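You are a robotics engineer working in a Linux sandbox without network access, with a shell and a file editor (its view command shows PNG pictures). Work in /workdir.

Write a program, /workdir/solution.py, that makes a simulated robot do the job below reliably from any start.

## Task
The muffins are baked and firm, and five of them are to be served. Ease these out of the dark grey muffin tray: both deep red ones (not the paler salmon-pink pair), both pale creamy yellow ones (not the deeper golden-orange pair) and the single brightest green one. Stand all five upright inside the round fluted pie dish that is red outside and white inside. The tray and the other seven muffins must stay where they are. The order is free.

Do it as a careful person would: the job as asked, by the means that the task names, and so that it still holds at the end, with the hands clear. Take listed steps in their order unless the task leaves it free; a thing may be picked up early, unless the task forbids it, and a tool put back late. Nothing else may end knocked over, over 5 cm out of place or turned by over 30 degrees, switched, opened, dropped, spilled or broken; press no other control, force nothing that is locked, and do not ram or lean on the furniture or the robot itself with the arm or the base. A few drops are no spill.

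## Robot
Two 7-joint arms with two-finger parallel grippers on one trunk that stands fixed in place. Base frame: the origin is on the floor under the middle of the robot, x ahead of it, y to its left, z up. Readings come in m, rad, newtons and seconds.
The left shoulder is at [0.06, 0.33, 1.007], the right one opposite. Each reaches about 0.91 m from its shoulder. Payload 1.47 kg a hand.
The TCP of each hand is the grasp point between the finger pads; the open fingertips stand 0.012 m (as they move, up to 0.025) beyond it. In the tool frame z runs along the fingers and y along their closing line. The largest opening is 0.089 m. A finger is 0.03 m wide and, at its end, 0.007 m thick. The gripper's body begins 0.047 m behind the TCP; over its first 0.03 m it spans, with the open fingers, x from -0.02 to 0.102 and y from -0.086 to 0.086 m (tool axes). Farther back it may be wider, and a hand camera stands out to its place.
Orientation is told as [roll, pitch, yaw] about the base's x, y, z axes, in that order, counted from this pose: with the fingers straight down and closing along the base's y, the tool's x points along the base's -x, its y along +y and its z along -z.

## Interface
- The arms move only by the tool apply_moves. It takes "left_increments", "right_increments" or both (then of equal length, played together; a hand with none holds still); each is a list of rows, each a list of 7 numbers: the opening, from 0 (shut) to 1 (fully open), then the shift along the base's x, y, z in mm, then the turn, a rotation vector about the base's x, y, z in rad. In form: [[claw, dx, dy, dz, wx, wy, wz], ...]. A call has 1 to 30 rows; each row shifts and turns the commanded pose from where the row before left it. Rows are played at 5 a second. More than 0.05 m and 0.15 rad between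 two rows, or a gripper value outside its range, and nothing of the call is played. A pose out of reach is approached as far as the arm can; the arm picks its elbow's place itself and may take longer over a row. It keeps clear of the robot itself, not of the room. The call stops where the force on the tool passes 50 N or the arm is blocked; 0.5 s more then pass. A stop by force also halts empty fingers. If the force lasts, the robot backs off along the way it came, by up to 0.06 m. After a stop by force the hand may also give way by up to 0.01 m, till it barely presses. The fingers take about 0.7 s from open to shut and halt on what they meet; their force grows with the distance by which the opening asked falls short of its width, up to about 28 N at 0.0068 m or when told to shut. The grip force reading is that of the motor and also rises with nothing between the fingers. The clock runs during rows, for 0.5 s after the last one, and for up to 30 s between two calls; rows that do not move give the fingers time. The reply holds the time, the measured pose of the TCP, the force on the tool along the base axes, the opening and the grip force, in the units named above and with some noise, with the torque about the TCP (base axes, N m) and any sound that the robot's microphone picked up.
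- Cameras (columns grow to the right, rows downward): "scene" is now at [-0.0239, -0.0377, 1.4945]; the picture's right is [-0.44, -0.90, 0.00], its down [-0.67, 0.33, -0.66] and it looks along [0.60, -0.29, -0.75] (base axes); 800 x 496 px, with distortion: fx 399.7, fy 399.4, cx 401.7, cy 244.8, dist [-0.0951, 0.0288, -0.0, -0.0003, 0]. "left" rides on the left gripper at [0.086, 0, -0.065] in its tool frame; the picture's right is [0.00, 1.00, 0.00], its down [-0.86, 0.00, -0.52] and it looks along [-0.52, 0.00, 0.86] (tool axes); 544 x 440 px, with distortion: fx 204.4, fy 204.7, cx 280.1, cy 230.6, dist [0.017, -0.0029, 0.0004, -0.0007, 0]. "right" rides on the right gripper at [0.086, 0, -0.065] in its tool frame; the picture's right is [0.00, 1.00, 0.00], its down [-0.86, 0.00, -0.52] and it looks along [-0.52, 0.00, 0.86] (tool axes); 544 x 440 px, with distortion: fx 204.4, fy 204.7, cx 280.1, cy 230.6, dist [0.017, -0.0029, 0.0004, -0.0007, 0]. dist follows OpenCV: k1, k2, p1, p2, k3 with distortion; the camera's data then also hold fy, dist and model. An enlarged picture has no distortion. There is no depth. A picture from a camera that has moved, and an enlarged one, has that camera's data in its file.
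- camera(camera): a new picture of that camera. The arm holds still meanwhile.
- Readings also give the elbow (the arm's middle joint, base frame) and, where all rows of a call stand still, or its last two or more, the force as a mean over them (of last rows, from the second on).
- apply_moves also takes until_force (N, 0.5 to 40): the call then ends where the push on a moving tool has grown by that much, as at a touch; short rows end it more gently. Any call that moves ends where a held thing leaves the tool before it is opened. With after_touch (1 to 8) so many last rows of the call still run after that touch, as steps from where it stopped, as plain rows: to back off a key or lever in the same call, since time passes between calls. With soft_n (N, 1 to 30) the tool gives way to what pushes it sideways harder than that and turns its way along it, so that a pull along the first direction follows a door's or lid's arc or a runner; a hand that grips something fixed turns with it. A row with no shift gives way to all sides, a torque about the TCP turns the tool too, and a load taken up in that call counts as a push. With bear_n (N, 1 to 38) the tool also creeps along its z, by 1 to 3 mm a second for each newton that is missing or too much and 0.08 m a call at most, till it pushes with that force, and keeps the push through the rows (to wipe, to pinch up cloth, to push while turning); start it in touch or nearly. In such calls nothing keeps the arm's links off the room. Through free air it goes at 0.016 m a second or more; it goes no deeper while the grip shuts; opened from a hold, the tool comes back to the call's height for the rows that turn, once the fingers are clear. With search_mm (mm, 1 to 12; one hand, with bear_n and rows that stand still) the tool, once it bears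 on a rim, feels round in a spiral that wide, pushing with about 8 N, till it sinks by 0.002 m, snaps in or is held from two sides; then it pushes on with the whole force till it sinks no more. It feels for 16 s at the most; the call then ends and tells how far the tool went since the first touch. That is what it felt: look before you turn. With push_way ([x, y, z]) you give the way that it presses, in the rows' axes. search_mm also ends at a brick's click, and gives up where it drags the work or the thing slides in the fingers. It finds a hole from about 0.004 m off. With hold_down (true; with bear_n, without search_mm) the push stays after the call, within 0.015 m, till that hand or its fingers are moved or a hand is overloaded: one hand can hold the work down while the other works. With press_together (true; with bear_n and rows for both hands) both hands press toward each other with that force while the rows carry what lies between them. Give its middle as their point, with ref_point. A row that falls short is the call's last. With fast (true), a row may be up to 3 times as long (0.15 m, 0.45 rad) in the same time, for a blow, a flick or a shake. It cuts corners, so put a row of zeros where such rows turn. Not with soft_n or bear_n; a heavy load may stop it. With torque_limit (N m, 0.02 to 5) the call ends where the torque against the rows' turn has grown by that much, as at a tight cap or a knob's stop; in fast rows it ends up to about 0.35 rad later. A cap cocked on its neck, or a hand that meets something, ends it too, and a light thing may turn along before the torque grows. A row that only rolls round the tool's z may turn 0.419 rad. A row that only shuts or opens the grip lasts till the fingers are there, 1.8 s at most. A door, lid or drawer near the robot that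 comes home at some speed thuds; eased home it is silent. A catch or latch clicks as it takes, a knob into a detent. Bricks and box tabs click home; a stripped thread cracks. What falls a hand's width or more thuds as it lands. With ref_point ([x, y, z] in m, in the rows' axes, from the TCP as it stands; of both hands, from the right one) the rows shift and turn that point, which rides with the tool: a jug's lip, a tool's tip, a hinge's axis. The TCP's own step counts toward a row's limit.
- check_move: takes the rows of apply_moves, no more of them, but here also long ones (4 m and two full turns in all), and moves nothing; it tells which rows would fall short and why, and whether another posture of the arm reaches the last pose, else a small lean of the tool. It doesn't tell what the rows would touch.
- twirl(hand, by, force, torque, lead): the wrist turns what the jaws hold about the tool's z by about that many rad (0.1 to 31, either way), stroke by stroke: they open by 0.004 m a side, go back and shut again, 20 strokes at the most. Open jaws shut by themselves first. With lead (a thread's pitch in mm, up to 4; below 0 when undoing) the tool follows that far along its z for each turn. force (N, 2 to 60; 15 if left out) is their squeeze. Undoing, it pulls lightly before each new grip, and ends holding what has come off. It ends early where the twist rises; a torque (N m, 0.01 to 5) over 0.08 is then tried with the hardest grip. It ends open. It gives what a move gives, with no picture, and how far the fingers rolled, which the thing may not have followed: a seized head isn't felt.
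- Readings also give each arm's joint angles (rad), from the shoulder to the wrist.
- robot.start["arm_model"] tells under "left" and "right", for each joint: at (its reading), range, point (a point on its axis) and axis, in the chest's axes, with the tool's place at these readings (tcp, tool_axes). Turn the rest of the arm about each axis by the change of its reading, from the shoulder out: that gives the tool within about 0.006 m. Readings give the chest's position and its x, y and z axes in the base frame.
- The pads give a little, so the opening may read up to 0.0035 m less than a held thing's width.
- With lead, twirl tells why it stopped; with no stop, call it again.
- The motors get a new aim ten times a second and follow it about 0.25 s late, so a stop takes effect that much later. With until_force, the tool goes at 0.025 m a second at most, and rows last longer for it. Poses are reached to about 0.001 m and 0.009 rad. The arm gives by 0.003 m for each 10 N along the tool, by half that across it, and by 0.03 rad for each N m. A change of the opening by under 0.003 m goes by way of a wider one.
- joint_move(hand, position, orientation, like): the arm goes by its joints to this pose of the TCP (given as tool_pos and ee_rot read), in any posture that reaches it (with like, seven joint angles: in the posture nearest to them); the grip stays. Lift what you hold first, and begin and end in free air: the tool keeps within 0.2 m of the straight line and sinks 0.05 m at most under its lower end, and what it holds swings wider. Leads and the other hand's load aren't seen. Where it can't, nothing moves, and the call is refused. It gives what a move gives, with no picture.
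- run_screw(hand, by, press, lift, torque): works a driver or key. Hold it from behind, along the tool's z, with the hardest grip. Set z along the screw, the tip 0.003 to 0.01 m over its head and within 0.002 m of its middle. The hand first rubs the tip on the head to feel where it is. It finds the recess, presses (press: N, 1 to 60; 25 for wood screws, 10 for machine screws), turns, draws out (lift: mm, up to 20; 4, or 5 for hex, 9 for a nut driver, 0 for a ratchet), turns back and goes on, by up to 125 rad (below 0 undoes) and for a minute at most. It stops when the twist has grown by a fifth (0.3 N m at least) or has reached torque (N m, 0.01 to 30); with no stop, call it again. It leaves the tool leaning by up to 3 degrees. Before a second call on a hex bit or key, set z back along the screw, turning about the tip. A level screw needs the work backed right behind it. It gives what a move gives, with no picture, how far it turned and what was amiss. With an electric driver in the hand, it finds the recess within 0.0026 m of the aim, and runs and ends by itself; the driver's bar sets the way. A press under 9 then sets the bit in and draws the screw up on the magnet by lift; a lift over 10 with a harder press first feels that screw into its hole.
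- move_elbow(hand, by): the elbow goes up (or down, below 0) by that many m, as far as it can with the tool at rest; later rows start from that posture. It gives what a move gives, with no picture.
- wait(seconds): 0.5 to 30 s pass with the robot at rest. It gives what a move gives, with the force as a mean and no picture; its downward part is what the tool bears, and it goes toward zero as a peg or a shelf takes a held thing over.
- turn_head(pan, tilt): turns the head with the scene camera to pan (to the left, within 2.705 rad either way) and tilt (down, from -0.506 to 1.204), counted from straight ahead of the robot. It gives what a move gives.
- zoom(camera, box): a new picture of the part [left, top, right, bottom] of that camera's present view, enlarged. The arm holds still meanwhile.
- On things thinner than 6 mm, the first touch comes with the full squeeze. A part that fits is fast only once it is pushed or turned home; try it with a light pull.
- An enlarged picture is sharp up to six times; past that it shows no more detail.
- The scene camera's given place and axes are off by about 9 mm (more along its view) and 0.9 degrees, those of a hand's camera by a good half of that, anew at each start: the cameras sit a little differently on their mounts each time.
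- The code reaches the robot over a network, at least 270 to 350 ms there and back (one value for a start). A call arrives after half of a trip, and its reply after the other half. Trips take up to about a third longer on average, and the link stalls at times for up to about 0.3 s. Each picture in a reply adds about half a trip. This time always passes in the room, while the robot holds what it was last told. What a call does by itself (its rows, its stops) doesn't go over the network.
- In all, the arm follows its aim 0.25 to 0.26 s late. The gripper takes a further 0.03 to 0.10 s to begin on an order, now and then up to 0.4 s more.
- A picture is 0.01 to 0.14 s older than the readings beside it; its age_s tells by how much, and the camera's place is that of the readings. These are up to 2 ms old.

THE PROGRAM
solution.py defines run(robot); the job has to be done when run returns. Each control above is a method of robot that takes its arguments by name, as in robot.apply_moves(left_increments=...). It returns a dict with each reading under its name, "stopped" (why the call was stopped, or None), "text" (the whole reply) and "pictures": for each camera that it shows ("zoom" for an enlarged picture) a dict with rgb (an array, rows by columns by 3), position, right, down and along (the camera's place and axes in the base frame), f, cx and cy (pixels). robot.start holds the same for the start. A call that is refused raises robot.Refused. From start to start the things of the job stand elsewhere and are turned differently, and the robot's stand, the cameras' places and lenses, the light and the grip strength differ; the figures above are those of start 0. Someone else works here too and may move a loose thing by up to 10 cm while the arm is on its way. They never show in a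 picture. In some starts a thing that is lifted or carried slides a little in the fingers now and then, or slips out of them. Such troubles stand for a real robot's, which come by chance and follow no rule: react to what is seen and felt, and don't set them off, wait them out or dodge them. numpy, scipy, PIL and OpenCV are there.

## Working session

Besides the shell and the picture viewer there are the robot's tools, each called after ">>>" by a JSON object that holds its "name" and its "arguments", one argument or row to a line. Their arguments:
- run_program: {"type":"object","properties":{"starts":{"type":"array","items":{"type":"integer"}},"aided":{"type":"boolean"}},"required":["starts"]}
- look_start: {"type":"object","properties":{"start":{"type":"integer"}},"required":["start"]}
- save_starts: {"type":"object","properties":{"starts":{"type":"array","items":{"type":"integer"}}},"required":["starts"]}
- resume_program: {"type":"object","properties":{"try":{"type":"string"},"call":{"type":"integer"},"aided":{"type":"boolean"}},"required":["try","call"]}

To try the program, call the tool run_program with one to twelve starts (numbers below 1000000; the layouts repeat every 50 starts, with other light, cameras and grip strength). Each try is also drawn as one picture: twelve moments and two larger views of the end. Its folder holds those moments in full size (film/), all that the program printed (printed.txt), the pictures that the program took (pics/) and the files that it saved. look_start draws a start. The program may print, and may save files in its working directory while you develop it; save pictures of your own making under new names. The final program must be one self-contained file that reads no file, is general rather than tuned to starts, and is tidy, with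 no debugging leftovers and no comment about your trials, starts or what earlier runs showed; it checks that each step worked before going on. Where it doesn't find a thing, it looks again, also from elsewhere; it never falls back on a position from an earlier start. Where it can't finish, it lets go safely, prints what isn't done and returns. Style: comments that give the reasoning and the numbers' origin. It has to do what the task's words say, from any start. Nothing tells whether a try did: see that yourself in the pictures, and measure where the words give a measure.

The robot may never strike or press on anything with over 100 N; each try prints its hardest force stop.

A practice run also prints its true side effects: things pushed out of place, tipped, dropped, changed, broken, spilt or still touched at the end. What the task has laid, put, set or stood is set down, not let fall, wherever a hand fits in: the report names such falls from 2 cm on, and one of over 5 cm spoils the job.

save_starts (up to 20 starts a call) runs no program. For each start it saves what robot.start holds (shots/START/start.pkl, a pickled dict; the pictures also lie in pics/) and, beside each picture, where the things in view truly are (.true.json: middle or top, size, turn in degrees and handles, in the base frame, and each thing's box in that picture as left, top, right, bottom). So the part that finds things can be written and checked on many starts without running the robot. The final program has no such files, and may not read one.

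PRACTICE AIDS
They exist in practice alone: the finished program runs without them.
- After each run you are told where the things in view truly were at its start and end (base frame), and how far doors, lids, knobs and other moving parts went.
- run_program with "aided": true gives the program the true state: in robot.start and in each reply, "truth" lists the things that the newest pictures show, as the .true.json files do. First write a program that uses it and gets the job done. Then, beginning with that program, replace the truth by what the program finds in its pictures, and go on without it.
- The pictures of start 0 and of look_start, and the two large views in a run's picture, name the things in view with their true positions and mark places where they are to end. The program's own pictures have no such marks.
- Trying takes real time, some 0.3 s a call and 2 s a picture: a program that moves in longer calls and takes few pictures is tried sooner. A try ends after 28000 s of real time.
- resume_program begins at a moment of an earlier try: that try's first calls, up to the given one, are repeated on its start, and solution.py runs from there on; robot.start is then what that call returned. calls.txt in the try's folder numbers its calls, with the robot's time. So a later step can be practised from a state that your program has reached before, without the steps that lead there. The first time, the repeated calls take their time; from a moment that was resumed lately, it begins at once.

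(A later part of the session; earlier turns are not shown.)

>>> {"name": "run_program", "arguments": {
  "starts": [1,3,6,8,9,10,14,16],
  "aided": true
}}

```text
start 1: the program ran to its end; ended at 53 s after 25 calls; force stops 0; side effects: none; picture: runs/010_start1/film.png
truly, at the start (base frame, m): bright green muffin middle [0.519, -0.322, 0.989]; pie dish top [0.466, -0.626, 0.947], turned 88.0 degrees; yellow muffin middle [0.519, -0.238, 0.989]; yellow muffin middle [0.519, -0.155, 0.989]; red muffin middle [0.436, -0.238, 0.989]; red muffin middle [0.436, -0.154, 0.988]; pink muffin middle [0.436, -0.322, 0.989]; muffin tin middle [0.519, -0.28, 0.982], turned -90.0 degrees; olive green muffin middle [0.603, -0.155, 0.989]; oven glove middle [0.519, -0.279, 0.954], turned 0.0 degrees; olive green muffin middle [0.603, -0.238, 0.989]; pink muffin middle [0.435, -0.404, 0.987]; cooker front right knob middle [0.477, -0.025, 0.825], turned to 0.0 degrees (shut 0.0, open 160.0)
truly, at the end (base frame, m): bright green muffin middle [0.518, -0.323, 0.989]; pie dish top [0.466, -0.626, 0.947], turned 88.0 degrees; yellow muffin middle [0.514, -0.238, 0.989]; yellow muffin middle [0.513, -0.155, 0.989]; red muffin middle [0.43, -0.24, 0.988]; red muffin middle [0.428, -0.156, 0.988]; muffin tin middle [0.515, -0.28, 0.982], turned -89.0 degrees; pink muffin middle [0.433, -0.323, 0.989]; oven glove middle [0.519, -0.279, 0.954], turned 0.0 degrees; olive green muffin middle [0.599, -0.235, 0.989]; olive green muffin middle [0.597, -0.152, 0.989]; orange muffin middle [0.601, -0.319, 0.989]; pale green muffin middle [0.519, -0.404, 0.988]; pink muffin middle [0.435, -0.406, 0.987]; orange muffin middle [0.602, -0.403, 0.989]; cooker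 front right knob middle [0.477, -0.025, 0.825], turned to 0.0 degrees (shut 0.0, open 160.0)
truly, parts that move: cooker front right knob turns from 0 (shut) to 160 (open) degrees: 0 at the start, 0 to 0 on the way, 0 at the end; cooker back right knob turns from 0 (shut) to 160 (open) degrees: 0 at the start, 0 to 0 on the way, 0 at the end; top drawer slides from 0 (shut) to 615 (open) mm: 0 at the start, 0 to 0 on the way, 0 at the end
VARIANT A
red muffin
in      cz 0.9844 F [-0.1, -0.3, 5.3] o 0.0480 gf 1.5 | m [  0  -1 986] top 1.004 REL -1.6 | tin [0 0 0] 0 
shut    cz 0.9828 F [0.1, -0.7, 7.0] o 0.0426 gf 3.4 | m [  0  -1 985] top 1.003 REL -2.2 | tin [0 0 0] 0 
lift    cz 1.0173 F [0.5, -0.6, -0.8] o 0.0418 gf 1.6 | m [   0    0 1015] top 1.033 REL 2.3 | tin [0 0 0] 0 
hold    cz 1.0170 F [-0.7, 0.8, -0.1] o 0.0418 gf 1.9 | m [   0    0 1014] top 1.032 REL 3.0 | tin [0 0 0] 0 
real 79.29681277275085
red muffin
in      cz 0.9850 F [0.1, 0.7, 4.5] o 0.0502 gf 1.1 | m [  0   1 985] top 1.002 REL 0.0 | tin [-2  0  0] 1 
shut    cz 0.9809 F [0.2, 0.2, 4.4] o 0.0429 gf 3.0 | m [  0   0 983] top 1.001 REL -2.1 | tin [-2  1  1] 2 
lift    cz 1.0174 F [1.1, -0.2, -0.4] o 0.0416 gf 1.8 | m [  -1   -1 1015] top 1.032 REL 2.4 | tin [-2  0  0] 0 
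hold    cz 1.0179 F [0.0, -0.4, 0.1] o 0.0416 gf 1.1 | m [  -1   -1 1015] top 1.032 REL 2.9 | tin [-2  0  0] 0 
real 166.46241068840027
bright green muffin
in      cz 0.9855 F [-1.4, 1.4, 4.4] o 0.0494 gf 1.3 | m [  1   0 986] top 1.005 REL -0.5 | tin [-3  1 -1] 0 
shut    cz 0.9822 F [0.9, 0.8, 6.6] o 0.0428 gf 3.2 | m [  1   0 985] top 1.004 REL -2.8 | tin [-3  1 -1] 0 
lift    cz 1.0181 F [0.8, 0.9, -0.6] o 0.0421 gf 2.1 | m [   0   -1 1016] top 1.035 REL 2.1 | tin [-3  1  0] 0 
hold    cz 1.0180 F [-0.1, 0.3, 0.0] o 0.0421 gf 1.5 | m [   0   -1 1015] top 1.034 REL 3.0 | tin [-3  1  0] 0 
real 245.7181797027588

start 3: the program ran to its end; ended at 66 s after 40 calls; force stops 0; side effects: none; picture: runs/010_start3/film.png
truly, at the start (base frame, m): bright green muffin middle [0.519, -0.322, 0.989]; pie dish top [0.472, -0.815, 0.947], turned -90.0 degrees; yellow muffin middle [0.519, -0.238, 0.989]; yellow muffin middle [0.519, -0.155, 0.989]; red muffin middle [0.436, -0.238, 0.989]; red muffin middle [0.436, -0.154, 0.988]; pink muffin middle [0.436, -0.322, 0.989]; muffin tin middle [0.519, -0.28, 0.982], turned -90.0 degrees; olive green muffin middle [0.603, -0.154, 0.989]; oven glove middle [0.519, -0.278, 0.954], turned 0.0 degrees; olive green muffin middle [0.603, -0.238, 0.989]; pink muffin middle [0.435, -0.404, 0.987]; orange muffin middle [0.603, -0.322, 0.989]; pale green muffin middle [0.52, -0.405, 0.988]; cooker oven dial middle [0.477, 0.2, 0.825], turned to 0.0 degrees (shut 0.0, open 260.0); cooker front right knob middle [0.477, -0.025, 0.825], turned to 0.0 degrees (shut 0.0, open 160.0)
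truly, at the end (base frame, m): bright green muffin middle [0.515, -0.324, 0.989]; yellow muffin middle [0.513, -0.238, 0.989]; yellow muffin middle [0.511, -0.155, 0.989]; red muffin middle [0.429, -0.239, 0.988]; red muffin middle [0.428, -0.157, 0.988]; muffin tin middle [0.515, -0.28, 0.982], turned -89.0 degrees; pink muffin middle [0.431, -0.323, 0.989]; oven glove middle [0.519, -0.278, 0.954], turned 0.0 degrees; olive green muffin middle [0.597, -0.236, 0.989]; olive green muffin middle [0.596, -0.153, 0.989]; orange muffin middle [0.599, -0.32, 0.989]; pale green muffin middle [0.517, -0.405, 0.988]; pink muffin middle [0.433, -0.406, 0.987]; orange muffin middle [0.6, -0.404, 0.989]; cooker front right knob middle [0.477, -0.025, 0.825], turned to 0.0 degrees (shut 0.0, open 160.0); cooker oven dial middle [0.477, 0.2, 0.825], turned to 0.0 degrees (shut 0.0, open 260.0)
truly, parts that move: cooker oven dial turns from 0 (shut) to 260 (open) degrees: 0 at the start, 0 to 0 on the way, 0 at the end; cooker front right knob turns from 0 (shut) to 160 (open) degrees: 0 at the start, 0 to 0 on the way, 0 at the end; cooker back right knob turns from 0 (shut) to 160 (open) degrees: 0 at the start, 0 to 0 on the way, 0 at the end; top drawer slides from 0 (shut) to 615 (open) mm: 0 at the start, 0 to 0 on the way, 0 at the end
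VARIANT B
red muffin
in      cz 0.9823 F [0.7, 1.2, 6.2] o 0.0504 gf 0.3 | m [  1  -1 984] top 1.002 REL -1.7 | tin [ 0  0 -3] 0 
shut    cz 0.9817 F [0.9, 0.1, 5.2] o 0.0444 gf 3.3 | m [  1  -1 985] top 1.002 REL -3.3 | tin [ 0  0 -2] 0 
lift    cz 1.0200 F [1.0, 0.6, 0.8] o 0.0439 gf 2.0 | m [  -1    0 1019] top 1.037 REL 1.0 | tin [0 0 0] 0 
hold    cz 1.0195 F [0.5, 0.6, 0.5] o 0.0439 gf 1.8 | m [  -2    0 1018] top 1.036 REL 1.5 | tin [0 0 0] 0 
real 96.78911304473877
red muffin
in      cz 0.9816 F [0.2, -0.4, 3.7] o 0.0509 gf 0.3 | m [ -2  -1 980] top 0.997 REL 1.6 | tin [-3  2  3] 4 
shut    cz 0.9813 F [-0.4, -0.7, 4.2] o 0.0435 gf 2.2 | m [ -2  -1 981] top 0.998 REL 0.3 | tin [-3  2  4] 4 
lift    cz 1.0185 F [0.3, 0.4, -0.8] o 0.0433 gf 1.1 | m [  -2   -2 1013] top 1.031 REL 5.5 | tin [-2  1  0] 0 
hold    cz 1.0184 F [0.2, 0.3, 0.5] o 0.0433 gf 1.8 | m [  -2   -2 1013] top 1.030 REL 5.4 | tin [-2  1  0] 0 
real 204.79342579841614
bright green muffin
in      cz 0.9829 F [1.4, 0.7, 5.1] o 0.0499 gf 0.0 | m [  0  -1 985] top 1.003 REL -2.1 | tin [-3  1 -2] 0 
shut    cz 0.9816 F [1.3, 0.2, 6.5] o 0.0441 gf 2.6 | m [ -1  -2 985] top 1.004 REL -3.4 | tin [-3  1 -2] 0 
lift    cz 1.0182 F [-0.3, -0.5, -1.0] o 0.0436 gf 1.9 | m [  -4   -2 1016] top 1.035 REL 2.2 | tin [-3  1  0] 0 
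hold    cz 1.0181 F [0.1, -0.3, -1.3] o 0.0436 gf 1.8 | m [  -4   -2 1015] top 1.034 REL 3.1 | tin [-3  1  0] 0 
real 316.6227641105652

start 6: the program ran to its end; ended at 57 s after 28 calls; force stops 0; side effects: none; picture: runs/010_start6/film.png
truly, at the start (base frame, m): bright green muffin middle [0.569, -0.322, 0.989]; pie dish top [0.521, -0.633, 0.947], turned 6.0 degrees; yellow muffin middle [0.569, -0.238, 0.989]; yellow muffin middle [0.569, -0.155, 0.989]; red muffin middle [0.486, -0.238, 0.989]; red muffin middle [0.486, -0.154, 0.988]; pink muffin middle [0.486, -0.322, 0.989]; muffin tin middle [0.569, -0.28, 0.982], turned -90.0 degrees; olive green muffin middle [0.653, -0.154, 0.989]; oven glove middle [0.569, -0.278, 0.954], turned 0.0 degrees; pink muffin middle [0.485, -0.404, 0.987]; olive green muffin middle [0.653, -0.238, 0.989]; pale green muffin middle [0.57, -0.405, 0.988]; orange muffin middle [0.653, -0.322, 0.989]; cooker oven dial middle [0.527, 0.2, 0.825], turned to 0.0 degrees (shut 0.0, open 260.0); cooker back right knob middle [0.527, 0.065, 0.825], turned to 0.0 degrees (shut 0.0, open 160.0)
truly, at the end (base frame, m): bright green muffin middle [0.553, -0.324, 0.996]; pie dish top [0.521, -0.633, 0.947], turned 6.0 degrees; yellow muffin middle [0.565, -0.234, 0.989]; yellow muffin middle [0.574, -0.151, 0.989]; red muffin middle [0.483, -0.226, 0.988]; red muffin middle [0.492, -0.142, 0.988]; muffin tin middle [0.562, -0.277, 0.982], turned -96.0 degrees; pink muffin middle [0.474, -0.309, 0.989]; oven glove middle [0.569, -0.278, 0.954], turned 0.0 degrees; olive green muffin middle [0.649, -0.243, 0.989]; orange muffin middle [0.64, -0.327, 0.989]; olive green muffin middle [0.658, -0.161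, 0.989]; pale green muffin middle [0.548, -0.401, 0.988]; pink muffin middle [0.465, -0.392, 0.987]; orange muffin middle [0.631, -0.411, 0.989]; cooker front right knob middle [0.527, -0.025, 0.825], turned to 0.0 degrees (shut 0.0, open 160.0)
truly, parts that move: cooker oven dial turns from 0 (shut) to 260 (open) degrees: 0 at the start, 0 to 0 on the way, 0 at the end; cooker back right knob turns from 0 (shut) to 160 (open) degrees: 0 at the start, 0 to 0 on the way, 0 at the end; cooker front right knob turns from 0 (shut) to 160 (open) degrees: 0 at the start, 0 to 0 on the way, 0 at the end; top drawer slides from 0 (shut) to 615 (open) mm: 0 at the start, 0 to 0 on the way, 0 at the end
VARIANT C
red muffin
in      cz 0.9905 F [0.7, -1.3, 2.6] o 0.0482 gf 0.3 | m [  2   1 987] top 1.005 REL 3.5 | tin [0 0 0] 0 
in      cz 0.9836 F [-2.7, -2.2, 4.8] o 0.0482 gf 1.0 | m [  5   5 986] top 1.004 REL -2.4 | tin [ 1  1 -1] 0 
shut    cz 0.9812 F [-3.5, -2.8, 6.3] o 0.0446 gf 3.0 | m [  6   6 985] top 1.003 REL -3.8 | tin [ 1  1 -2] 0 
lift    cz 1.0188 F [-0.2, 0.0, -0.6] o 0.0431 gf 0.8 | m [   6    6 1014] top 1.037 REL 4.8 | tin [1 1 0] 0 
hold    cz 1.0182 F [0.1, 0.2, -0.3] o 0.0431 gf 0.9 | m [   6    6 1011] top 1.036 REL 7.2 | tin [1 1 0] 0 
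real 93.33902072906494
red muffin
in      cz 0.9903 F [0.6, -1.3, 1.6] o 0.0493 gf 0.0 | m [  1   0 986] top 1.003 REL 4.3 | tin [ 1  1 -1] 0 
in      cz 0.9818 F [0.2, -3.1, 4.1] o 0.0493 gf 0.4 | m [  8   8 981] top 0.998 REL 0.8 | tin [-5  1  1] 3 
shut    cz 0.9813 F [0.5, -1.5, 3.9] o 0.0437 gf 1.4 | m [  8   8 981] top 0.999 REL 0.3 | tin [-5  1  2] 3 
lift    cz 1.0199 F [-0.3, 0.5, 0.5] o 0.0433 gf 0.1 | m [ 10   4 988] top 1.005 REL 31.9 | tin [-4  1  0] 0 
hold    cz 1.0199 F [-0.6, -0.2, 0.3] o 0.0433 gf 0.1 | m [ 10   4 988] top 1.005 REL 31.9 | tin [-4  1  0] 0 
real 165.80917716026306
bright green muffin
in      cz 0.9902 F [0.1, -1.2, 2.4] o 0.0484 gf 0.3 | m [  1   0 986] top 1.005 REL 4.2 | tin [-5  2 -2] 0 
in      cz 0.9834 F [-3.0, -2.9, 4.8] o 0.0491 gf 1.6 | m [  4   4 986] top 1.005 REL -2.6 | tin [-5  2 -1] 0 
shut    cz 0.9818 F [-3.1, -3.6, 6.2] o 0.0444 gf 2.9 | m [  4   5 985] top 1.005 REL -3.2 | tin [-5  2 -2] 0 
lift    cz 1.0188 F [0.4, 0.9, -0.1] o 0.0440 gf 0.0 | m [  5   5 997] top 1.026 REL 21.8 | tin [-5  2  0] 0 stopped in row 7 (right hand): the held thing left the tool;
hold    cz 1.0187 F [-0.8, 0.2, -0.4] o 0.0440 gf 0.1 | m [  5   5 997] top 1.026 REL 21.7 | tin [-5  2  0] 0 
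real 244.6766173839569

start 8: the program ran to its end; ended at 73 s after 34 calls; force stops 0; side effects: none; picture: runs/010_start8/film.png
truly, at the start (base frame, m): bright green muffin middle [0.519, -0.322, 0.989]; pie dish top [0.488, -0.712, 0.947], turned -6.0 degrees; yellow muffin middle [0.519, -0.238, 0.989]; yellow muffin middle [0.519, -0.155, 0.989]; red muffin middle [0.436, -0.238, 0.989]; red muffin middle [0.436, -0.154, 0.988]; pink muffin middle [0.436, -0.322, 0.989]; muffin tin middle [0.519, -0.28, 0.982], turned -90.0 degrees; olive green muffin middle [0.603, -0.155, 0.989]; oven glove middle [0.519, -0.279, 0.954], turned 0.0 degrees; olive green muffin middle [0.603, -0.238, 0.989]; pink muffin middle [0.435, -0.404, 0.987]
truly, at the end (base frame, m): bright green muffin middle [0.516, -0.325, 0.989]; yellow muffin middle [0.512, -0.239, 0.989]; yellow muffin middle [0.51, -0.155, 0.989]; red muffin middle [0.432, -0.241, 0.988]; red muffin middle [0.428, -0.158, 0.988]; muffin tin middle [0.514, -0.28, 0.982], turned -89.0 degrees; pink muffin middle [0.431, -0.325, 0.989]; oven glove middle [0.519, -0.279, 0.954], turned 0.0 degrees; olive green muffin middle [0.597, -0.236, 0.989]; olive green muffin middle [0.595, -0.153, 0.989]; orange muffin middle [0.599, -0.321, 0.989]; pale green muffin middle [0.517, -0.405, 0.988]; pink muffin middle [0.432, -0.406, 0.987]; orange muffin middle [0.601, -0.404, 0.989]; cooker front right knob middle [0.477, -0.025, 0.825], turned to 0.0 degrees (shut 0.0, open 160.0); large burner cap middle [0.64, 0.057, 0.901], turned -90.0 degrees
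truly, parts that move: top drawer slides from 0 (shut) to 615 (open) mm: 0 at the start, 0 to 0 on the way, 0 at the end; cooker front right knob turns from 0 (shut) to 160 (open) degrees: 0 at the start, 0 to 0 on the way, 0 at the end; cooker back right knob turns from 0 (shut) to 160 (open) degrees: 0 at the start, 0 to 0 on the way, 0 at the end
VARIANT E
red muffin
in      cz 0.9843 F [-0.7, 0.8, 5.4] o 0.0507 gf 1.0 | m [  1  -2 984] top 1.002 REL 0.3 | tin [ 0  0 -3] 0 
shut    cz 0.9824 F [0.4, -0.8, 8.0] o 0.0421 gf 3.7 | m [  1  -1 985] top 1.003 REL -2.6 | tin [ 0  0 -1] 0 
out     cz 0.9943 F [-0.3, -0.1, 0.4] o 0.0646 gf 0.1 | m [ -2   0 988] top 1.006 REL 6.3 | tin [-2  1  0] 0 
in      cz 0.9833 F [-1.6, 0.5, 4.1] o 0.0495 gf 0.3 | m [ -1  -1 985] top 1.003 REL -1.7 | tin [-2  1 -1] 0 
shut    cz 0.9816 F [-1.1, 1.0, 5.1] o 0.0423 gf 2.8 | m [  0  -1 985] top 1.003 REL -3.4 | tin [-2  1 -2] 0 
lift    cz 1.0197 F [0.2, 0.3, -0.2] o 0.0419 gf 2.1 | m [   1   -1 1019] top 1.037 REL 0.7 | tin [-2  1  0] 0 
hold    cz 1.0194 F [0.4, 0.7, -0.7] o 0.0419 gf 1.5 | m [   1   -1 1018] top 1.036 REL 1.4 | tin [-2  1  0] 0 
real 124.28582787513733
red muffin
in      cz 0.9845 F [0.1, 0.0, 4.3] o 0.0493 gf 1.8 | m [  1   0 985] top 1.002 REL -0.5 | tin [-2  0  0] 1 
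shut    cz 0.9812 F [1.1, -0.9, 4.5] o 0.0432 gf 2.5 | m [  1   1 983] top 1.000 REL -1.8 | tin [-2  0  2] 2 
out     cz 0.9967 F [0.7, 0.8, 0.3] o 0.0639 gf 0.2 | m [ -2   0 988] top 1.005 REL 8.7 | tin [-3  1  0] 0 
in      cz 0.9829 F [-1.0, 1.1, 4.0] o 0.0501 gf 0.0 | m [ -2  -1 985] top 1.002 REL -2.1 | tin [-3  1 -2] 0 
shut    cz 0.9816 F [-0.7, -0.1, 4.8] o 0.0433 gf 2.5 | m [ -2  -1 984] top 1.002 REL -2.4 | tin [-3  1  0] 1 
lift    cz 1.0187 F [0.0, 0.9, 0.0] o 0.0428 gf 1.8 | m [  -2   -1 1017] top 1.035 REL 1.7 | tin [-3  1  0] 0 
hold    cz 1.0185 F [-0.2, 0.6, 0.0] o 0.0428 gf 1.5 | m [  -2   -1 1016] top 1.034 REL 2.5 | tin [-3  1  0] 0 
real 245.6907901763916
bright green muffin
in      cz 0.9850 F [1.5, -0.5, 4.5] o 0.0505 gf 0.2 | m [  0  -1 985] top 1.003 REL -0.0 | tin [-3  0 -3] 0 
shut    cz 0.9821 F [-0.3, -0.1, 6.6] o 0.0423 gf 3.4 | m [  0   0 985] top 1.004 REL -2.9 | tin [-3  0 -1] 0 
out     cz 0.9953 F [-0.9, 0.5, 0.1] o 0.0642 gf 0.0 | m [ -3   1 988] top 1.007 REL 7.3 | tin [-5  1  0] 0 
in      cz 0.9825 F [-1.3, 1.0, 4.1] o 0.0500 gf 0.2 | m [ -2   0 985] top 1.004 REL -2.5 | tin [-5  1 -2] 0 
shut    cz 0.9821 F [-0.6, 0.8, 4.1] o 0.0427 gf 2.5 | m [ -1   0 985] top 1.004 REL -2.9 | tin [-5  1 -1] 0 
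lift    cz 1.0193 F [0.1, -0.8, -0.4] o 0.0422 gf 1.9 | m [  -1    0 1019] top 1.038 REL 0.3 | tin [-5  1  0] 0 
hold    cz 1.0191 F [-0.8, 0.0, 0.6] o 0.0422 gf 1.8 | m [  -1    0 1018] top 1.037 REL 1.1 | tin [-5  1  0] 0 
real 345.599497795105

start 9: the program ran to its end; ended at 51 s after 25 calls; force stops 0; side effects: none; picture: runs/010_start9/film.png
truly, at the start (base frame, m): bright green muffin middle [0.519, -0.322, 0.989]; pie dish top [0.488, -0.764, 0.947], turned 2.0 degrees; yellow muffin middle [0.519, -0.238, 0.989]; yellow muffin middle [0.519, -0.155, 0.989]; red muffin middle [0.436, -0.238, 0.989]; red muffin middle [0.436, -0.154, 0.988]; pink muffin middle [0.436, -0.322, 0.989]; muffin tin middle [0.519, -0.28, 0.982], turned -90.0 degrees; olive green muffin middle [0.603, -0.154, 0.989]; olive green muffin middle [0.603, -0.238, 0.989]; oven glove middle [0.519, -0.278, 0.954], turned 0.0 degrees; pink muffin middle [0.435, -0.404, 0.987]; cooker oven dial middle [0.477, 0.2, 0.825], turned to 0.0 degrees (shut 0.0, open 260.0); cooker back right knob middle [0.477, 0.065, 0.825], turned to 0.0 degrees (shut 0.0, open 160.0); orange muffin middle [0.603, -0.322, 0.989]; large burner cap middle [0.64, 0.057, 0.901], turned -90.0 degrees
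truly, at the end (base frame, m): bright green muffin middle [0.513, -0.321, 0.989]; yellow muffin middle [0.514, -0.236, 0.989]; yellow muffin middle [0.515, -0.153, 0.989]; red muffin middle [0.431, -0.237, 0.988]; red muffin middle [0.432, -0.152, 0.988]; muffin tin middle [0.515, -0.279, 0.982], turned -90.0 degrees; pink muffin middle [0.431, -0.32, 0.989]; oven glove middle [0.519, -0.279, 0.954], turned 0.0 degrees; olive green muffin middle [0.599, -0.236, 0.989]; olive green muffin middle [0.599, -0.153, 0.989]; orange muffin middle [0.598, -0.32, 0.989]; pale green muffin middle [0.514, -0.403, 0.988]; pink muffin middle [0.43, -0.402, 0.987]; orange muffin middle [0.597, -0.404, 0.989]; cooker front right knob middle [0.477, -0.025, 0.825], turned to 0.0 degrees (shut 0.0, open 160.0); large burner cap middle [0.64, 0.057, 0.901], turned -90.0 degrees
truly, parts that move: cooker oven dial turns from 0 (shut) to 260 (open) degrees: 0 at the start, 0 to 0 on the way, 0 at the end; cooker back right knob turns from 0 (shut) to 160 (open) degrees: 0 at the start, 0 to 0 on the way, 0 at the end; cooker front right knob turns from 0 (shut) to 160 (open) degrees: 0 at the start, 0 to 0 on the way, 0 at the end; top drawer slides from 0 (shut) to 615 (open) mm: 0 at the start, 0 to 0 on the way, 0 at the end
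VARIANT F
red muffin
in      cz 0.9851 F [-0.7, 0.5, 5.3] o 0.0488 gf 1.5 | m [  0   0 985] top 1.003 REL 0.1 | tin [ 0  0 -2] 0 
shut    cz 0.9826 F [-0.8, 0.5, 6.0] o 0.0447 gf 2.0 | m [  0   0 984] top 1.002 REL -1.4 | tin [ 0  0 -2] 0 
lift    cz 1.0178 F [-0.1, 0.7, 0.1] o 0.0442 gf 1.0 | m [   0   -1 1014] top 1.032 REL 3.8 | tin [0 0 0] 0 
hold    cz 1.0177 F [-0.5, 0.2, -0.4] o 0.0442 gf 1.1 | m [   0   -1 1014] top 1.031 REL 3.7 | tin [0 0 0] 0 
real 74.3130099773407
red muffin
in      cz 0.9838 F [-1.2, 0.2, 4.3] o 0.0506 gf 0.8 | m [ -1   0 983] top 1.000 REL 0.8 | tin [-1  0  0] 1 
shut    cz 0.9805 F [-0.7, 0.8, 4.1] o 0.0447 gf 3.2 | m [ -1   0 981] top 0.998 REL -0.5 | tin [-1  1  3] 3 
lift    cz 1.0182 F [-0.2, 0.8, -0.6] o 0.0436 gf 1.5 | m [  -1    0 1014] top 1.032 REL 4.2 | tin [-1  0  0] 0 
hold    cz 1.0185 F [-0.2, -0.2, -0.8] o 0.0436 gf 1.2 | m [  -1    0 1014] top 1.032 REL 4.5 | tin [-1  0  0] 0 
real 150.58125376701355
bright green muffin
in      cz 0.9855 F [0.3, -0.2, 4.8] o 0.0509 gf 1.5 | m [  0  -1 985] top 1.003 REL 0.5 | tin [-2  1 -2] 0 
shut    cz 0.9828 F [0.5, 0.3, 6.7] o 0.0447 gf 2.9 | m [  0  -1 985] top 1.004 REL -2.2 | tin [-2  1 -1] 0 
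lift    cz 1.0170 F [0.2, 0.0, -0.7] o 0.0445 gf 0.6 | m [  -2    0 1014] top 1.033 REL 3.0 | tin [-2  1  0] 0 
hold    cz 1.0166 F [-1.4, -0.2, -0.4] o 0.0445 gf 1.2 | m [  -2    0 1013] top 1.032 REL 3.6 | tin [-2  1  0] 0 
real 224.57975387573242

start 10: the program ran to its end; ended at 61 s after 25 calls; force stops 0; side effects: none; picture: runs/010_start10/film.png
truly, at the start (base frame, m): bright green muffin middle [0.519, -0.322, 0.989]; pie dish top [0.48, -0.696, 0.947], turned 2.0 degrees; yellow muffin middle [0.519, -0.238, 0.989]; yellow muffin middle [0.519, -0.155, 0.989]; red muffin middle [0.436, -0.238, 0.989]; red muffin middle [0.436, -0.154, 0.988]; pink muffin middle [0.436, -0.322, 0.989]; muffin tin middle [0.519, -0.28, 0.982], turned -90.0 degrees; oven glove middle [0.519, -0.278, 0.954], turned 0.0 degrees; olive green muffin middle [0.603, -0.154, 0.989]; pink muffin middle [0.435, -0.404, 0.987]; olive green muffin middle [0.603, -0.238, 0.989]; pale green muffin middle [0.52, -0.405, 0.988]; orange muffin middle [0.603, -0.322, 0.989]; cooker oven dial middle [0.477, 0.2, 0.825], turned to 0.0 degrees (shut 0.0, open 260.0); orange muffin middle [0.603, -0.405, 0.989]
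truly, at the end (base frame, m): bright green muffin middle [0.52, -0.323, 0.989]; pie dish top [0.48, -0.696, 0.947], turned 2.0 degrees; yellow muffin middle [0.518, -0.237, 0.989]; yellow muffin middle [0.515, -0.154, 0.989]; red muffin middle [0.437, -0.238, 0.988]; red muffin middle [0.431, -0.154, 0.988]; muffin tin middle [0.52, -0.28, 0.982], turned -88.0 degrees; pink muffin middle [0.437, -0.324, 0.989]; oven glove middle [0.519, -0.279, 0.954], turned 0.0 degrees; olive green muffin middle [0.601, -0.234, 0.989]; olive green muffin middle [0.599, -0.151, 0.989]; orange muffin middle [0.604, -0.318, 0.989]; pale green muffin middle [0.523, -0.404, 0.988]; pink muffin middle [0.439, -0.406, 0.987]; orange muffin middle [0.606, -0.402, 0.989]; cooker front right knob middle [0.477, -0.025, 0.825], turned to 0.0 degrees (shut 0.0, open 160.0)
truly, parts that move: cooker oven dial turns from 0 (shut) to 260 (open) degrees: 0 at the start, 0 to 0 on the way, 0 at the end; top drawer slides from 0 (shut) to 615 (open) mm: 0 at the start, 0 to 0 on the way, 0 at the end; cooker front right knob turns from 0 (shut) to 160 (open) degrees: 0 at the start, 0 to 0 on the way, 0 at the end; cooker back right knob turns from 0 (shut) to 160 (open) degrees: 0 at the start, 0 to 0 on the way, 0 at the end
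VARIANT J5
red muffin
in      cz 0.9859 F [-0.3, 1.1, 4.5] o 0.0495 gf 0.6 | m [  0   0 986] top 1.004 REL -0.1 | tin [ 0  0 -1] 0 
[]
shut    cz 0.9851 F [-1.2, 0.2, 4.0] o 0.0426 gf 3.1 | m [  0   0 987] top 1.005 REL -1.9 | tin [0 0 0] 0 
lift    cz 1.0236 F [-0.5, -0.9, -0.5] o 0.0421 gf 2.1 | m [   1    1 1020] top 1.039 REL 3.6 | tin [0 0 0] 0 
hold    cz 1.0236 F [-0.2, -0.6, -0.8] o 0.0421 gf 2.2 | m [   1    1 1020] top 1.039 REL 3.6 | tin [0 0 0] 0 
real 90.88790488243103
red muffin
in      cz 0.9856 F [-0.2, 0.8, 4.7] o 0.0491 gf 2.1 | m [ -1   1 986] top 1.003 REL -0.4 | tin [0 0 0] 0 
[]
shut    cz 0.9851 F [-0.2, -0.2, 3.8] o 0.0426 gf 2.4 | m [ -1   1 986] top 1.004 REL -0.9 | tin [0 0 1] 0 
lift    cz 1.0018 F [0.2, 0.6, 0.9] o 0.0441 gf 0.1 | m [  1   2 988] top 1.005 REL 13.8 | tin [0 0 0] 0 stopped in row 6 (right hand): the held thing left the tool;
hold    cz 1.0013 F [-0.5, -0.1, -0.2] o 0.0441 gf 0.0 | m [  1   2 988] top 1.005 REL 13.3 | tin [0 0 0] 0 
real 199.698805809021
bright green muffin
in      cz 0.9877 F [0.1, -1.2, 5.6] o 0.0493 gf 1.0 | m [  1  -1 987] top 1.006 REL 0.7 | tin [1 0 0] 0 
[]
shut    cz 0.9870 F [-0.8, -0.5, 5.0] o 0.0426 gf 2.3 | m [  1   0 987] top 1.006 REL -0.0 | tin [1 0 0] 0 
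lift    cz 1.0262 F [0.2, -0.5, -0.2] o 0.0422 gf 1.4 | m [   1    0 1022] top 1.041 REL 4.2 | tin [1 0 0] 0 
hold    cz 1.0259 F [1.1, 0.4, -0.3] o 0.0422 gf 1.7 | m [   1    0 1021] top 1.040 REL 4.9 | tin [1 0 0] 0 
real 277.391569852829

start 14: the program ran to its end; ended at 61 s after 25 calls; force stops 0; side effects: none; picture: runs/010_start14/film.png
truly, at the start (base frame, m): bright green muffin middle [0.519, -0.322, 0.989]; pie dish top [0.473, -0.682, 0.947], turned 176.0 degrees; yellow muffin middle [0.519, -0.238, 0.989]; yellow muffin middle [0.519, -0.155, 0.989]; red muffin middle [0.436, -0.238, 0.989]; red muffin middle [0.436, -0.154, 0.988]; pink muffin middle [0.436, -0.322, 0.989]; muffin tin middle [0.519, -0.28, 0.982], turned -90.0 degrees; olive green muffin middle [0.603, -0.155, 0.989]; olive green muffin middle [0.603, -0.238, 0.989]; oven glove middle [0.519, -0.279, 0.954], turned 0.0 degrees; pink muffin middle [0.435, -0.404, 0.987]; orange muffin middle [0.603, -0.322, 0.989]; pale green muffin middle [0.519, -0.405, 0.988]; cooker oven dial middle [0.477, 0.2, 0.825], turned to 0.0 degrees (shut 0.0, open 260.0); cooker front right knob middle [0.477, -0.025, 0.825], turned to 0.0 degrees (shut 0.0, open 160.0)
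truly, at the end (base frame, m): bright green muffin middle [0.519, -0.321, 0.989]; pie dish top [0.473, -0.682, 0.947], turned 176.0 degrees; yellow muffin middle [0.514, -0.237, 0.989]; yellow muffin middle [0.513, -0.154, 0.989]; red muffin middle [0.431, -0.239, 0.988]; red muffin middle [0.432, -0.159, 0.988]; muffin tin middle [0.516, -0.281, 0.982], turned -89.0 degrees; pink muffin middle [0.434, -0.324, 0.989]; oven glove middle [0.519, -0.279, 0.954], turned 0.0 degrees; olive green muffin middle [0.599, -0.236, 0.989]; olive green muffin middle [0.598, -0.153, 0.989]; orange muffin middle [0.601, -0.319, 0.989]; pale green muffin middle [0.52, -0.405, 0.988]; pink muffin middle [0.436, -0.407, 0.987]; orange muffin middle [0.603, -0.404, 0.989]; cooker front right knob middle [0.477, -0.025, 0.825], turned to 0.0 degrees (shut 0.0, open 160.0)
truly, parts that move: cooker oven dial turns from 0 (shut) to 260 (open) degrees: 0 at the start, 0 to 0 on the way, 0 at the end; cooker front right knob turns from 0 (shut) to 160 (open) degrees: 0 at the start, 0 to 0 on the way, 0 at the end; cooker back right knob turns from 0 (shut) to 160 (open) degrees: 0 at the start, 0 to 0 on the way, 0 at the end; top drawer slides from 0 (shut) to 615 (open) mm: 0 at the start, 0 to 0 on the way, 0 at the end
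VARIANT J8
red muffin
in      cz 0.9797 F [-1.3, -0.6, 7.6] o 0.0490 gf 0.8 | m [  1  -1 983] top 1.000 REL -3.3 | tin [ 0  0 -4] 0 
[]
shut    cz 0.9790 F [0.8, 1.5, 7.5] o 0.0427 gf 4.1 | m [  2   0 982] top 1.000 REL -3.0 | tin [ 0  0 -4] 0 
lift    cz 1.0141 F [0.5, -0.1, -0.8] o 0.0417 gf 2.4 | m [   1    0 1013] top 1.031 REL 1.1 | tin [0 0 0] 0 
hold    cz 1.0141 F [0.0, -0.2, 0.3] o 0.0417 gf 2.1 | m [   1    0 1012] top 1.031 REL 2.1 | tin [0 0 0] 0 
real 106.99754524230957
red muffin
in      cz 0.9747 F [-1.9, 2.4, 7.6] o 0.0494 gf 0.5 | m [ -1   0 975] top 0.993 REL -0.3 | tin [-2  0  0] 5 
[]
shut    cz 0.9740 F [0.1, 0.2, 5.6] o 0.0414 gf 3.3 | m [  0   0 974] top 0.991 REL -0.0 | tin [-2  0  2] 6 
lift    cz 1.0077 F [-0.8, 0.0, 0.4] o 0.0407 gf 2.1 | m [   0    0 1004] top 1.022 REL 3.7 | tin [-1 -1  0] 0 
hold    cz 1.0079 F [0.1, 0.0, -0.7] o 0.0407 gf 1.6 | m [   1    0 1003] top 1.021 REL 4.9 | tin [-1 -1  0] 0 
real 233.48465704917908
bright green muffin
in      cz 0.9811 F [1.6, -0.5, 5.5] o 0.0501 gf 0.2 | m [ -1   0 985] top 1.003 REL -3.9 | tin [-1 -1 -3] 0 
[]
shut    cz 0.9803 F [-0.1, 1.2, 6.9] o 0.0419 gf 3.0 | m [ -1   1 984] top 1.003 REL -3.7 | tin [-1 -1 -3] 0 
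lift    cz 1.0179 F [-0.4, 0.1, -0.9] o 0.0412 gf 2.3 | m [   0    2 1018] top 1.037 REL -0.1 | tin [-1 -1  0] 0 
hold    cz 1.0177 F [-0.6, -0.3, -0.4] o 0.0412 gf 2.8 | m [   0    2 1017] top 1.036 REL 0.7 | tin [-1 -1  0] 0 
real 326.6581470966339

start 16: the program ran to its end; ended at 70 s after 37 calls; force stops 0; side effects: none; picture: runs/010_start16/film.png
truly, at the start (base frame, m): bright green muffin middle [0.569, -0.322, 0.989]; pie dish top [0.533, -0.713, 0.947], turned -96.0 degrees; yellow muffin middle [0.569, -0.238, 0.989]; yellow muffin middle [0.569, -0.155, 0.989]; red muffin middle [0.486, -0.238, 0.989]; red muffin middle [0.486, -0.154, 0.988]; pink muffin middle [0.486, -0.322, 0.989]; muffin tin middle [0.569, -0.28, 0.982], turned -90.0 degrees; olive green muffin middle [0.653, -0.154, 0.989]; oven glove middle [0.569, -0.278, 0.954], turned 0.0 degrees; olive green muffin middle [0.653, -0.238, 0.989]; pink muffin middle [0.485, -0.404, 0.987]; orange muffin middle [0.653, -0.322, 0.989]; cooker front right knob middle [0.527, -0.025, 0.825], turned to 0.0 degrees (shut 0.0, open 160.0); pale green muffin middle [0.57, -0.405, 0.988]; cooker back right knob middle [0.527, 0.065, 0.825], turned to 0.0 degrees (shut 0.0, open 160.0)
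truly, at the end (base frame, m): bright green muffin middle [0.563, -0.32, 0.989]; pie dish top [0.533, -0.713, 0.947], turned -96.0 degrees; yellow muffin middle [0.563, -0.238, 0.989]; yellow muffin middle [0.561, -0.154, 0.989]; red muffin middle [0.479, -0.239, 0.988]; red muffin middle [0.477, -0.155, 0.988]; muffin tin middle [0.564, -0.279, 0.982], turned -90.0 degrees; pink muffin middle [0.481, -0.322, 0.989]; olive green muffin middle [0.646, -0.235, 0.989]; oven glove middle [0.569, -0.279, 0.954], turned 0.0 degrees; olive green muffin middle [0.645, -0.152, 0.989]; orange muffin middle [0.648, -0.319, 0.989]; pale green muffin middle [0.564, -0.404, 0.988]; pink muffin middle [0.48, -0.404, 0.987]; orange muffin middle [0.648, -0.403, 0.989]; cooker front right knob middle [0.527, -0.025, 0.825], turned to 0.0 degrees (shut 0.0, open 160.0)
truly, parts that move: cooker front right knob turns from 0 (shut) to 160 (open) degrees: 0 at the start, 0 to 0 on the way, 0 at the end; cooker back right knob turns from 0 (shut) to 160 (open) degrees: 0 at the start, 0 to 0 on the way, 0 at the end; top drawer slides from 0 (shut) to 615 (open) mm: 0 at the start, 0 to 0 on the way, 0 at the end
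6, 0.4, 6.6] o 0.0537 gf 0.1 | m [  0  -1 983] top 1.000 REL 1.6 | tin [ 0  0 -4] 0 
in      cz 0.9819 F [0.9, 0.1, 6.5] o 0.0505 gf 0.2 | m [  0  -1 982] top 1.000 REL -0.1 | tin [ 0  0 -4] 0 
in      cz 0.9793 F [0.8, 0.0, 7.5] o 0.0465 gf 3.2 | m [  0  -1 982] top 1.000 REL -2.7 | tin [ 0  0 -4] 0 
shut    cz 0.9791 F [-0.7, -1.6, 10.5] o 0.0411 gf 3.6 | m [  0  -1 982] top 1.000 REL -2.9 | tin [ 0  0 -4] 0 
lift    cz 1.0124 F [0.4, -0.9, -0.1] o 0.0405 gf 2.1 | m [  -1    0 1010] top 1.028 REL 2.4 | tin [0 0 0] 0 
hold    cz 1.0121 F [0.2, 0.2, -0.4] o 0.0398 gf 2.0 | m [  -1    0 1009] top 1.027 REL 3.1 | tin [0 0 0] 0 
real 104.02835178375244
red muffin
in      cz 0.9937 F [0.2, -0.1, 2.1] o 0.0610 gf 0.2 | m [  1   0 985] top 1.003 REL 8.7 | tin [-1  0 -2] 0 
in      cz 0.9885 F [0.4, 0.9, 2.7] o 0.0576 gf 0.5 | m [  0   0 981] top 0.998 REL 7.5 | tin [-2  0 -2] 2 
in      cz 0.9839 F [0.9, -1.3, 4.7] o 0.0539 gf 0.0 | m [ -1   1 980] top 0.997 REL 3.9 | tin [-2  0 -1] 3 
in      cz 0.9816 F [-0.2, 0.3, 4.9] o 0.0507 gf 1.3 | m [  0   1 980] top 0.998 REL 1.6 | tin [-2  0  0] 3 
in      cz 0.9796 F [-0.6, 0.8, 4.2] o 0.0478 gf 2.0 | m [ -1   0 981] top 0.998 REL -1.4 | tin [-2  0  2] 3 
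shut    cz 0.9788 F [-0.9, 0.0, 4.8] o 0.0410 gf 3.2 | m [ -1   1 980] top 0.998 REL -1.2 | tin [-2  0  4] 4 
lift    cz 1.0165 F [0.4, -0.5, -0.6] o 0.0407 gf 1.8 | m [  -1    0 1013] top 1.031 REL 3.5 | tin [-1  0  0] 0 
hold    cz 1.0163 F [0.1, -0.5, 0.5] o 0.0407 gf 1.5 | m [  -2    0 1012] top 1.030 REL 4.3 | tin [-1  0  0] 0 
real 219.62220883369446
bright green muffin
in      cz 0.9940 F [-1.4, 0.3, 2.9] o 0.0613 gf 0.1 | m [  0  -1 986] top 1.005 REL 8.0 | tin [-2  0 -2] 0 
in      cz 0.9895 F [-2.3, -1.3, 5.9] o 0.0576 gf 1.2 | m [  0  -2 983] top 1.001 REL 6.5 | tin [-2  0 -6] 0 
in      cz 0.9842 F [1.3, -0.4, 5.8] o 0.0542 gf 0.7 | m [  1  -1 983] top 1.001 REL 1.2 | tin [-2  0 -5] 0 
in      cz 0.9819 F [2.3, -0.2, 6.0] o 0.0505 gf 0.6 | m [  0  -1 983] top 1.002 REL -1.1 | tin [-2  0 -4] 0 
in      cz 0.9797 F [1.1, -1.3, 6.8] o 0.0460 gf 1.6 | m [  0  -1 983] top 1.001 REL -3.3 | tin [-3  0 -4] 0 
shut    cz 0.9792 F [-1.4, -0.6, 7.2] o 0.0414 gf 4.2 | m [ -1  -1 982] top 1.001 REL -2.8 | tin [-3  0 -4] 0 
lift    cz 1.0134 F [-0.8, 0.5, -1.1] o 0.0409 gf 1.9 | m [  -2    1 1011] top 1.031 REL 2.4 | tin [-3  1  0] 0 
hold    cz 1.0135 F [0.4, 0.5, 0.4] o 0.0409 gf 2.1 | m [  -2    1 1011] top 1.030 REL 2.5 | tin [-3  1  0] 0 
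real 316.42328691482544
```

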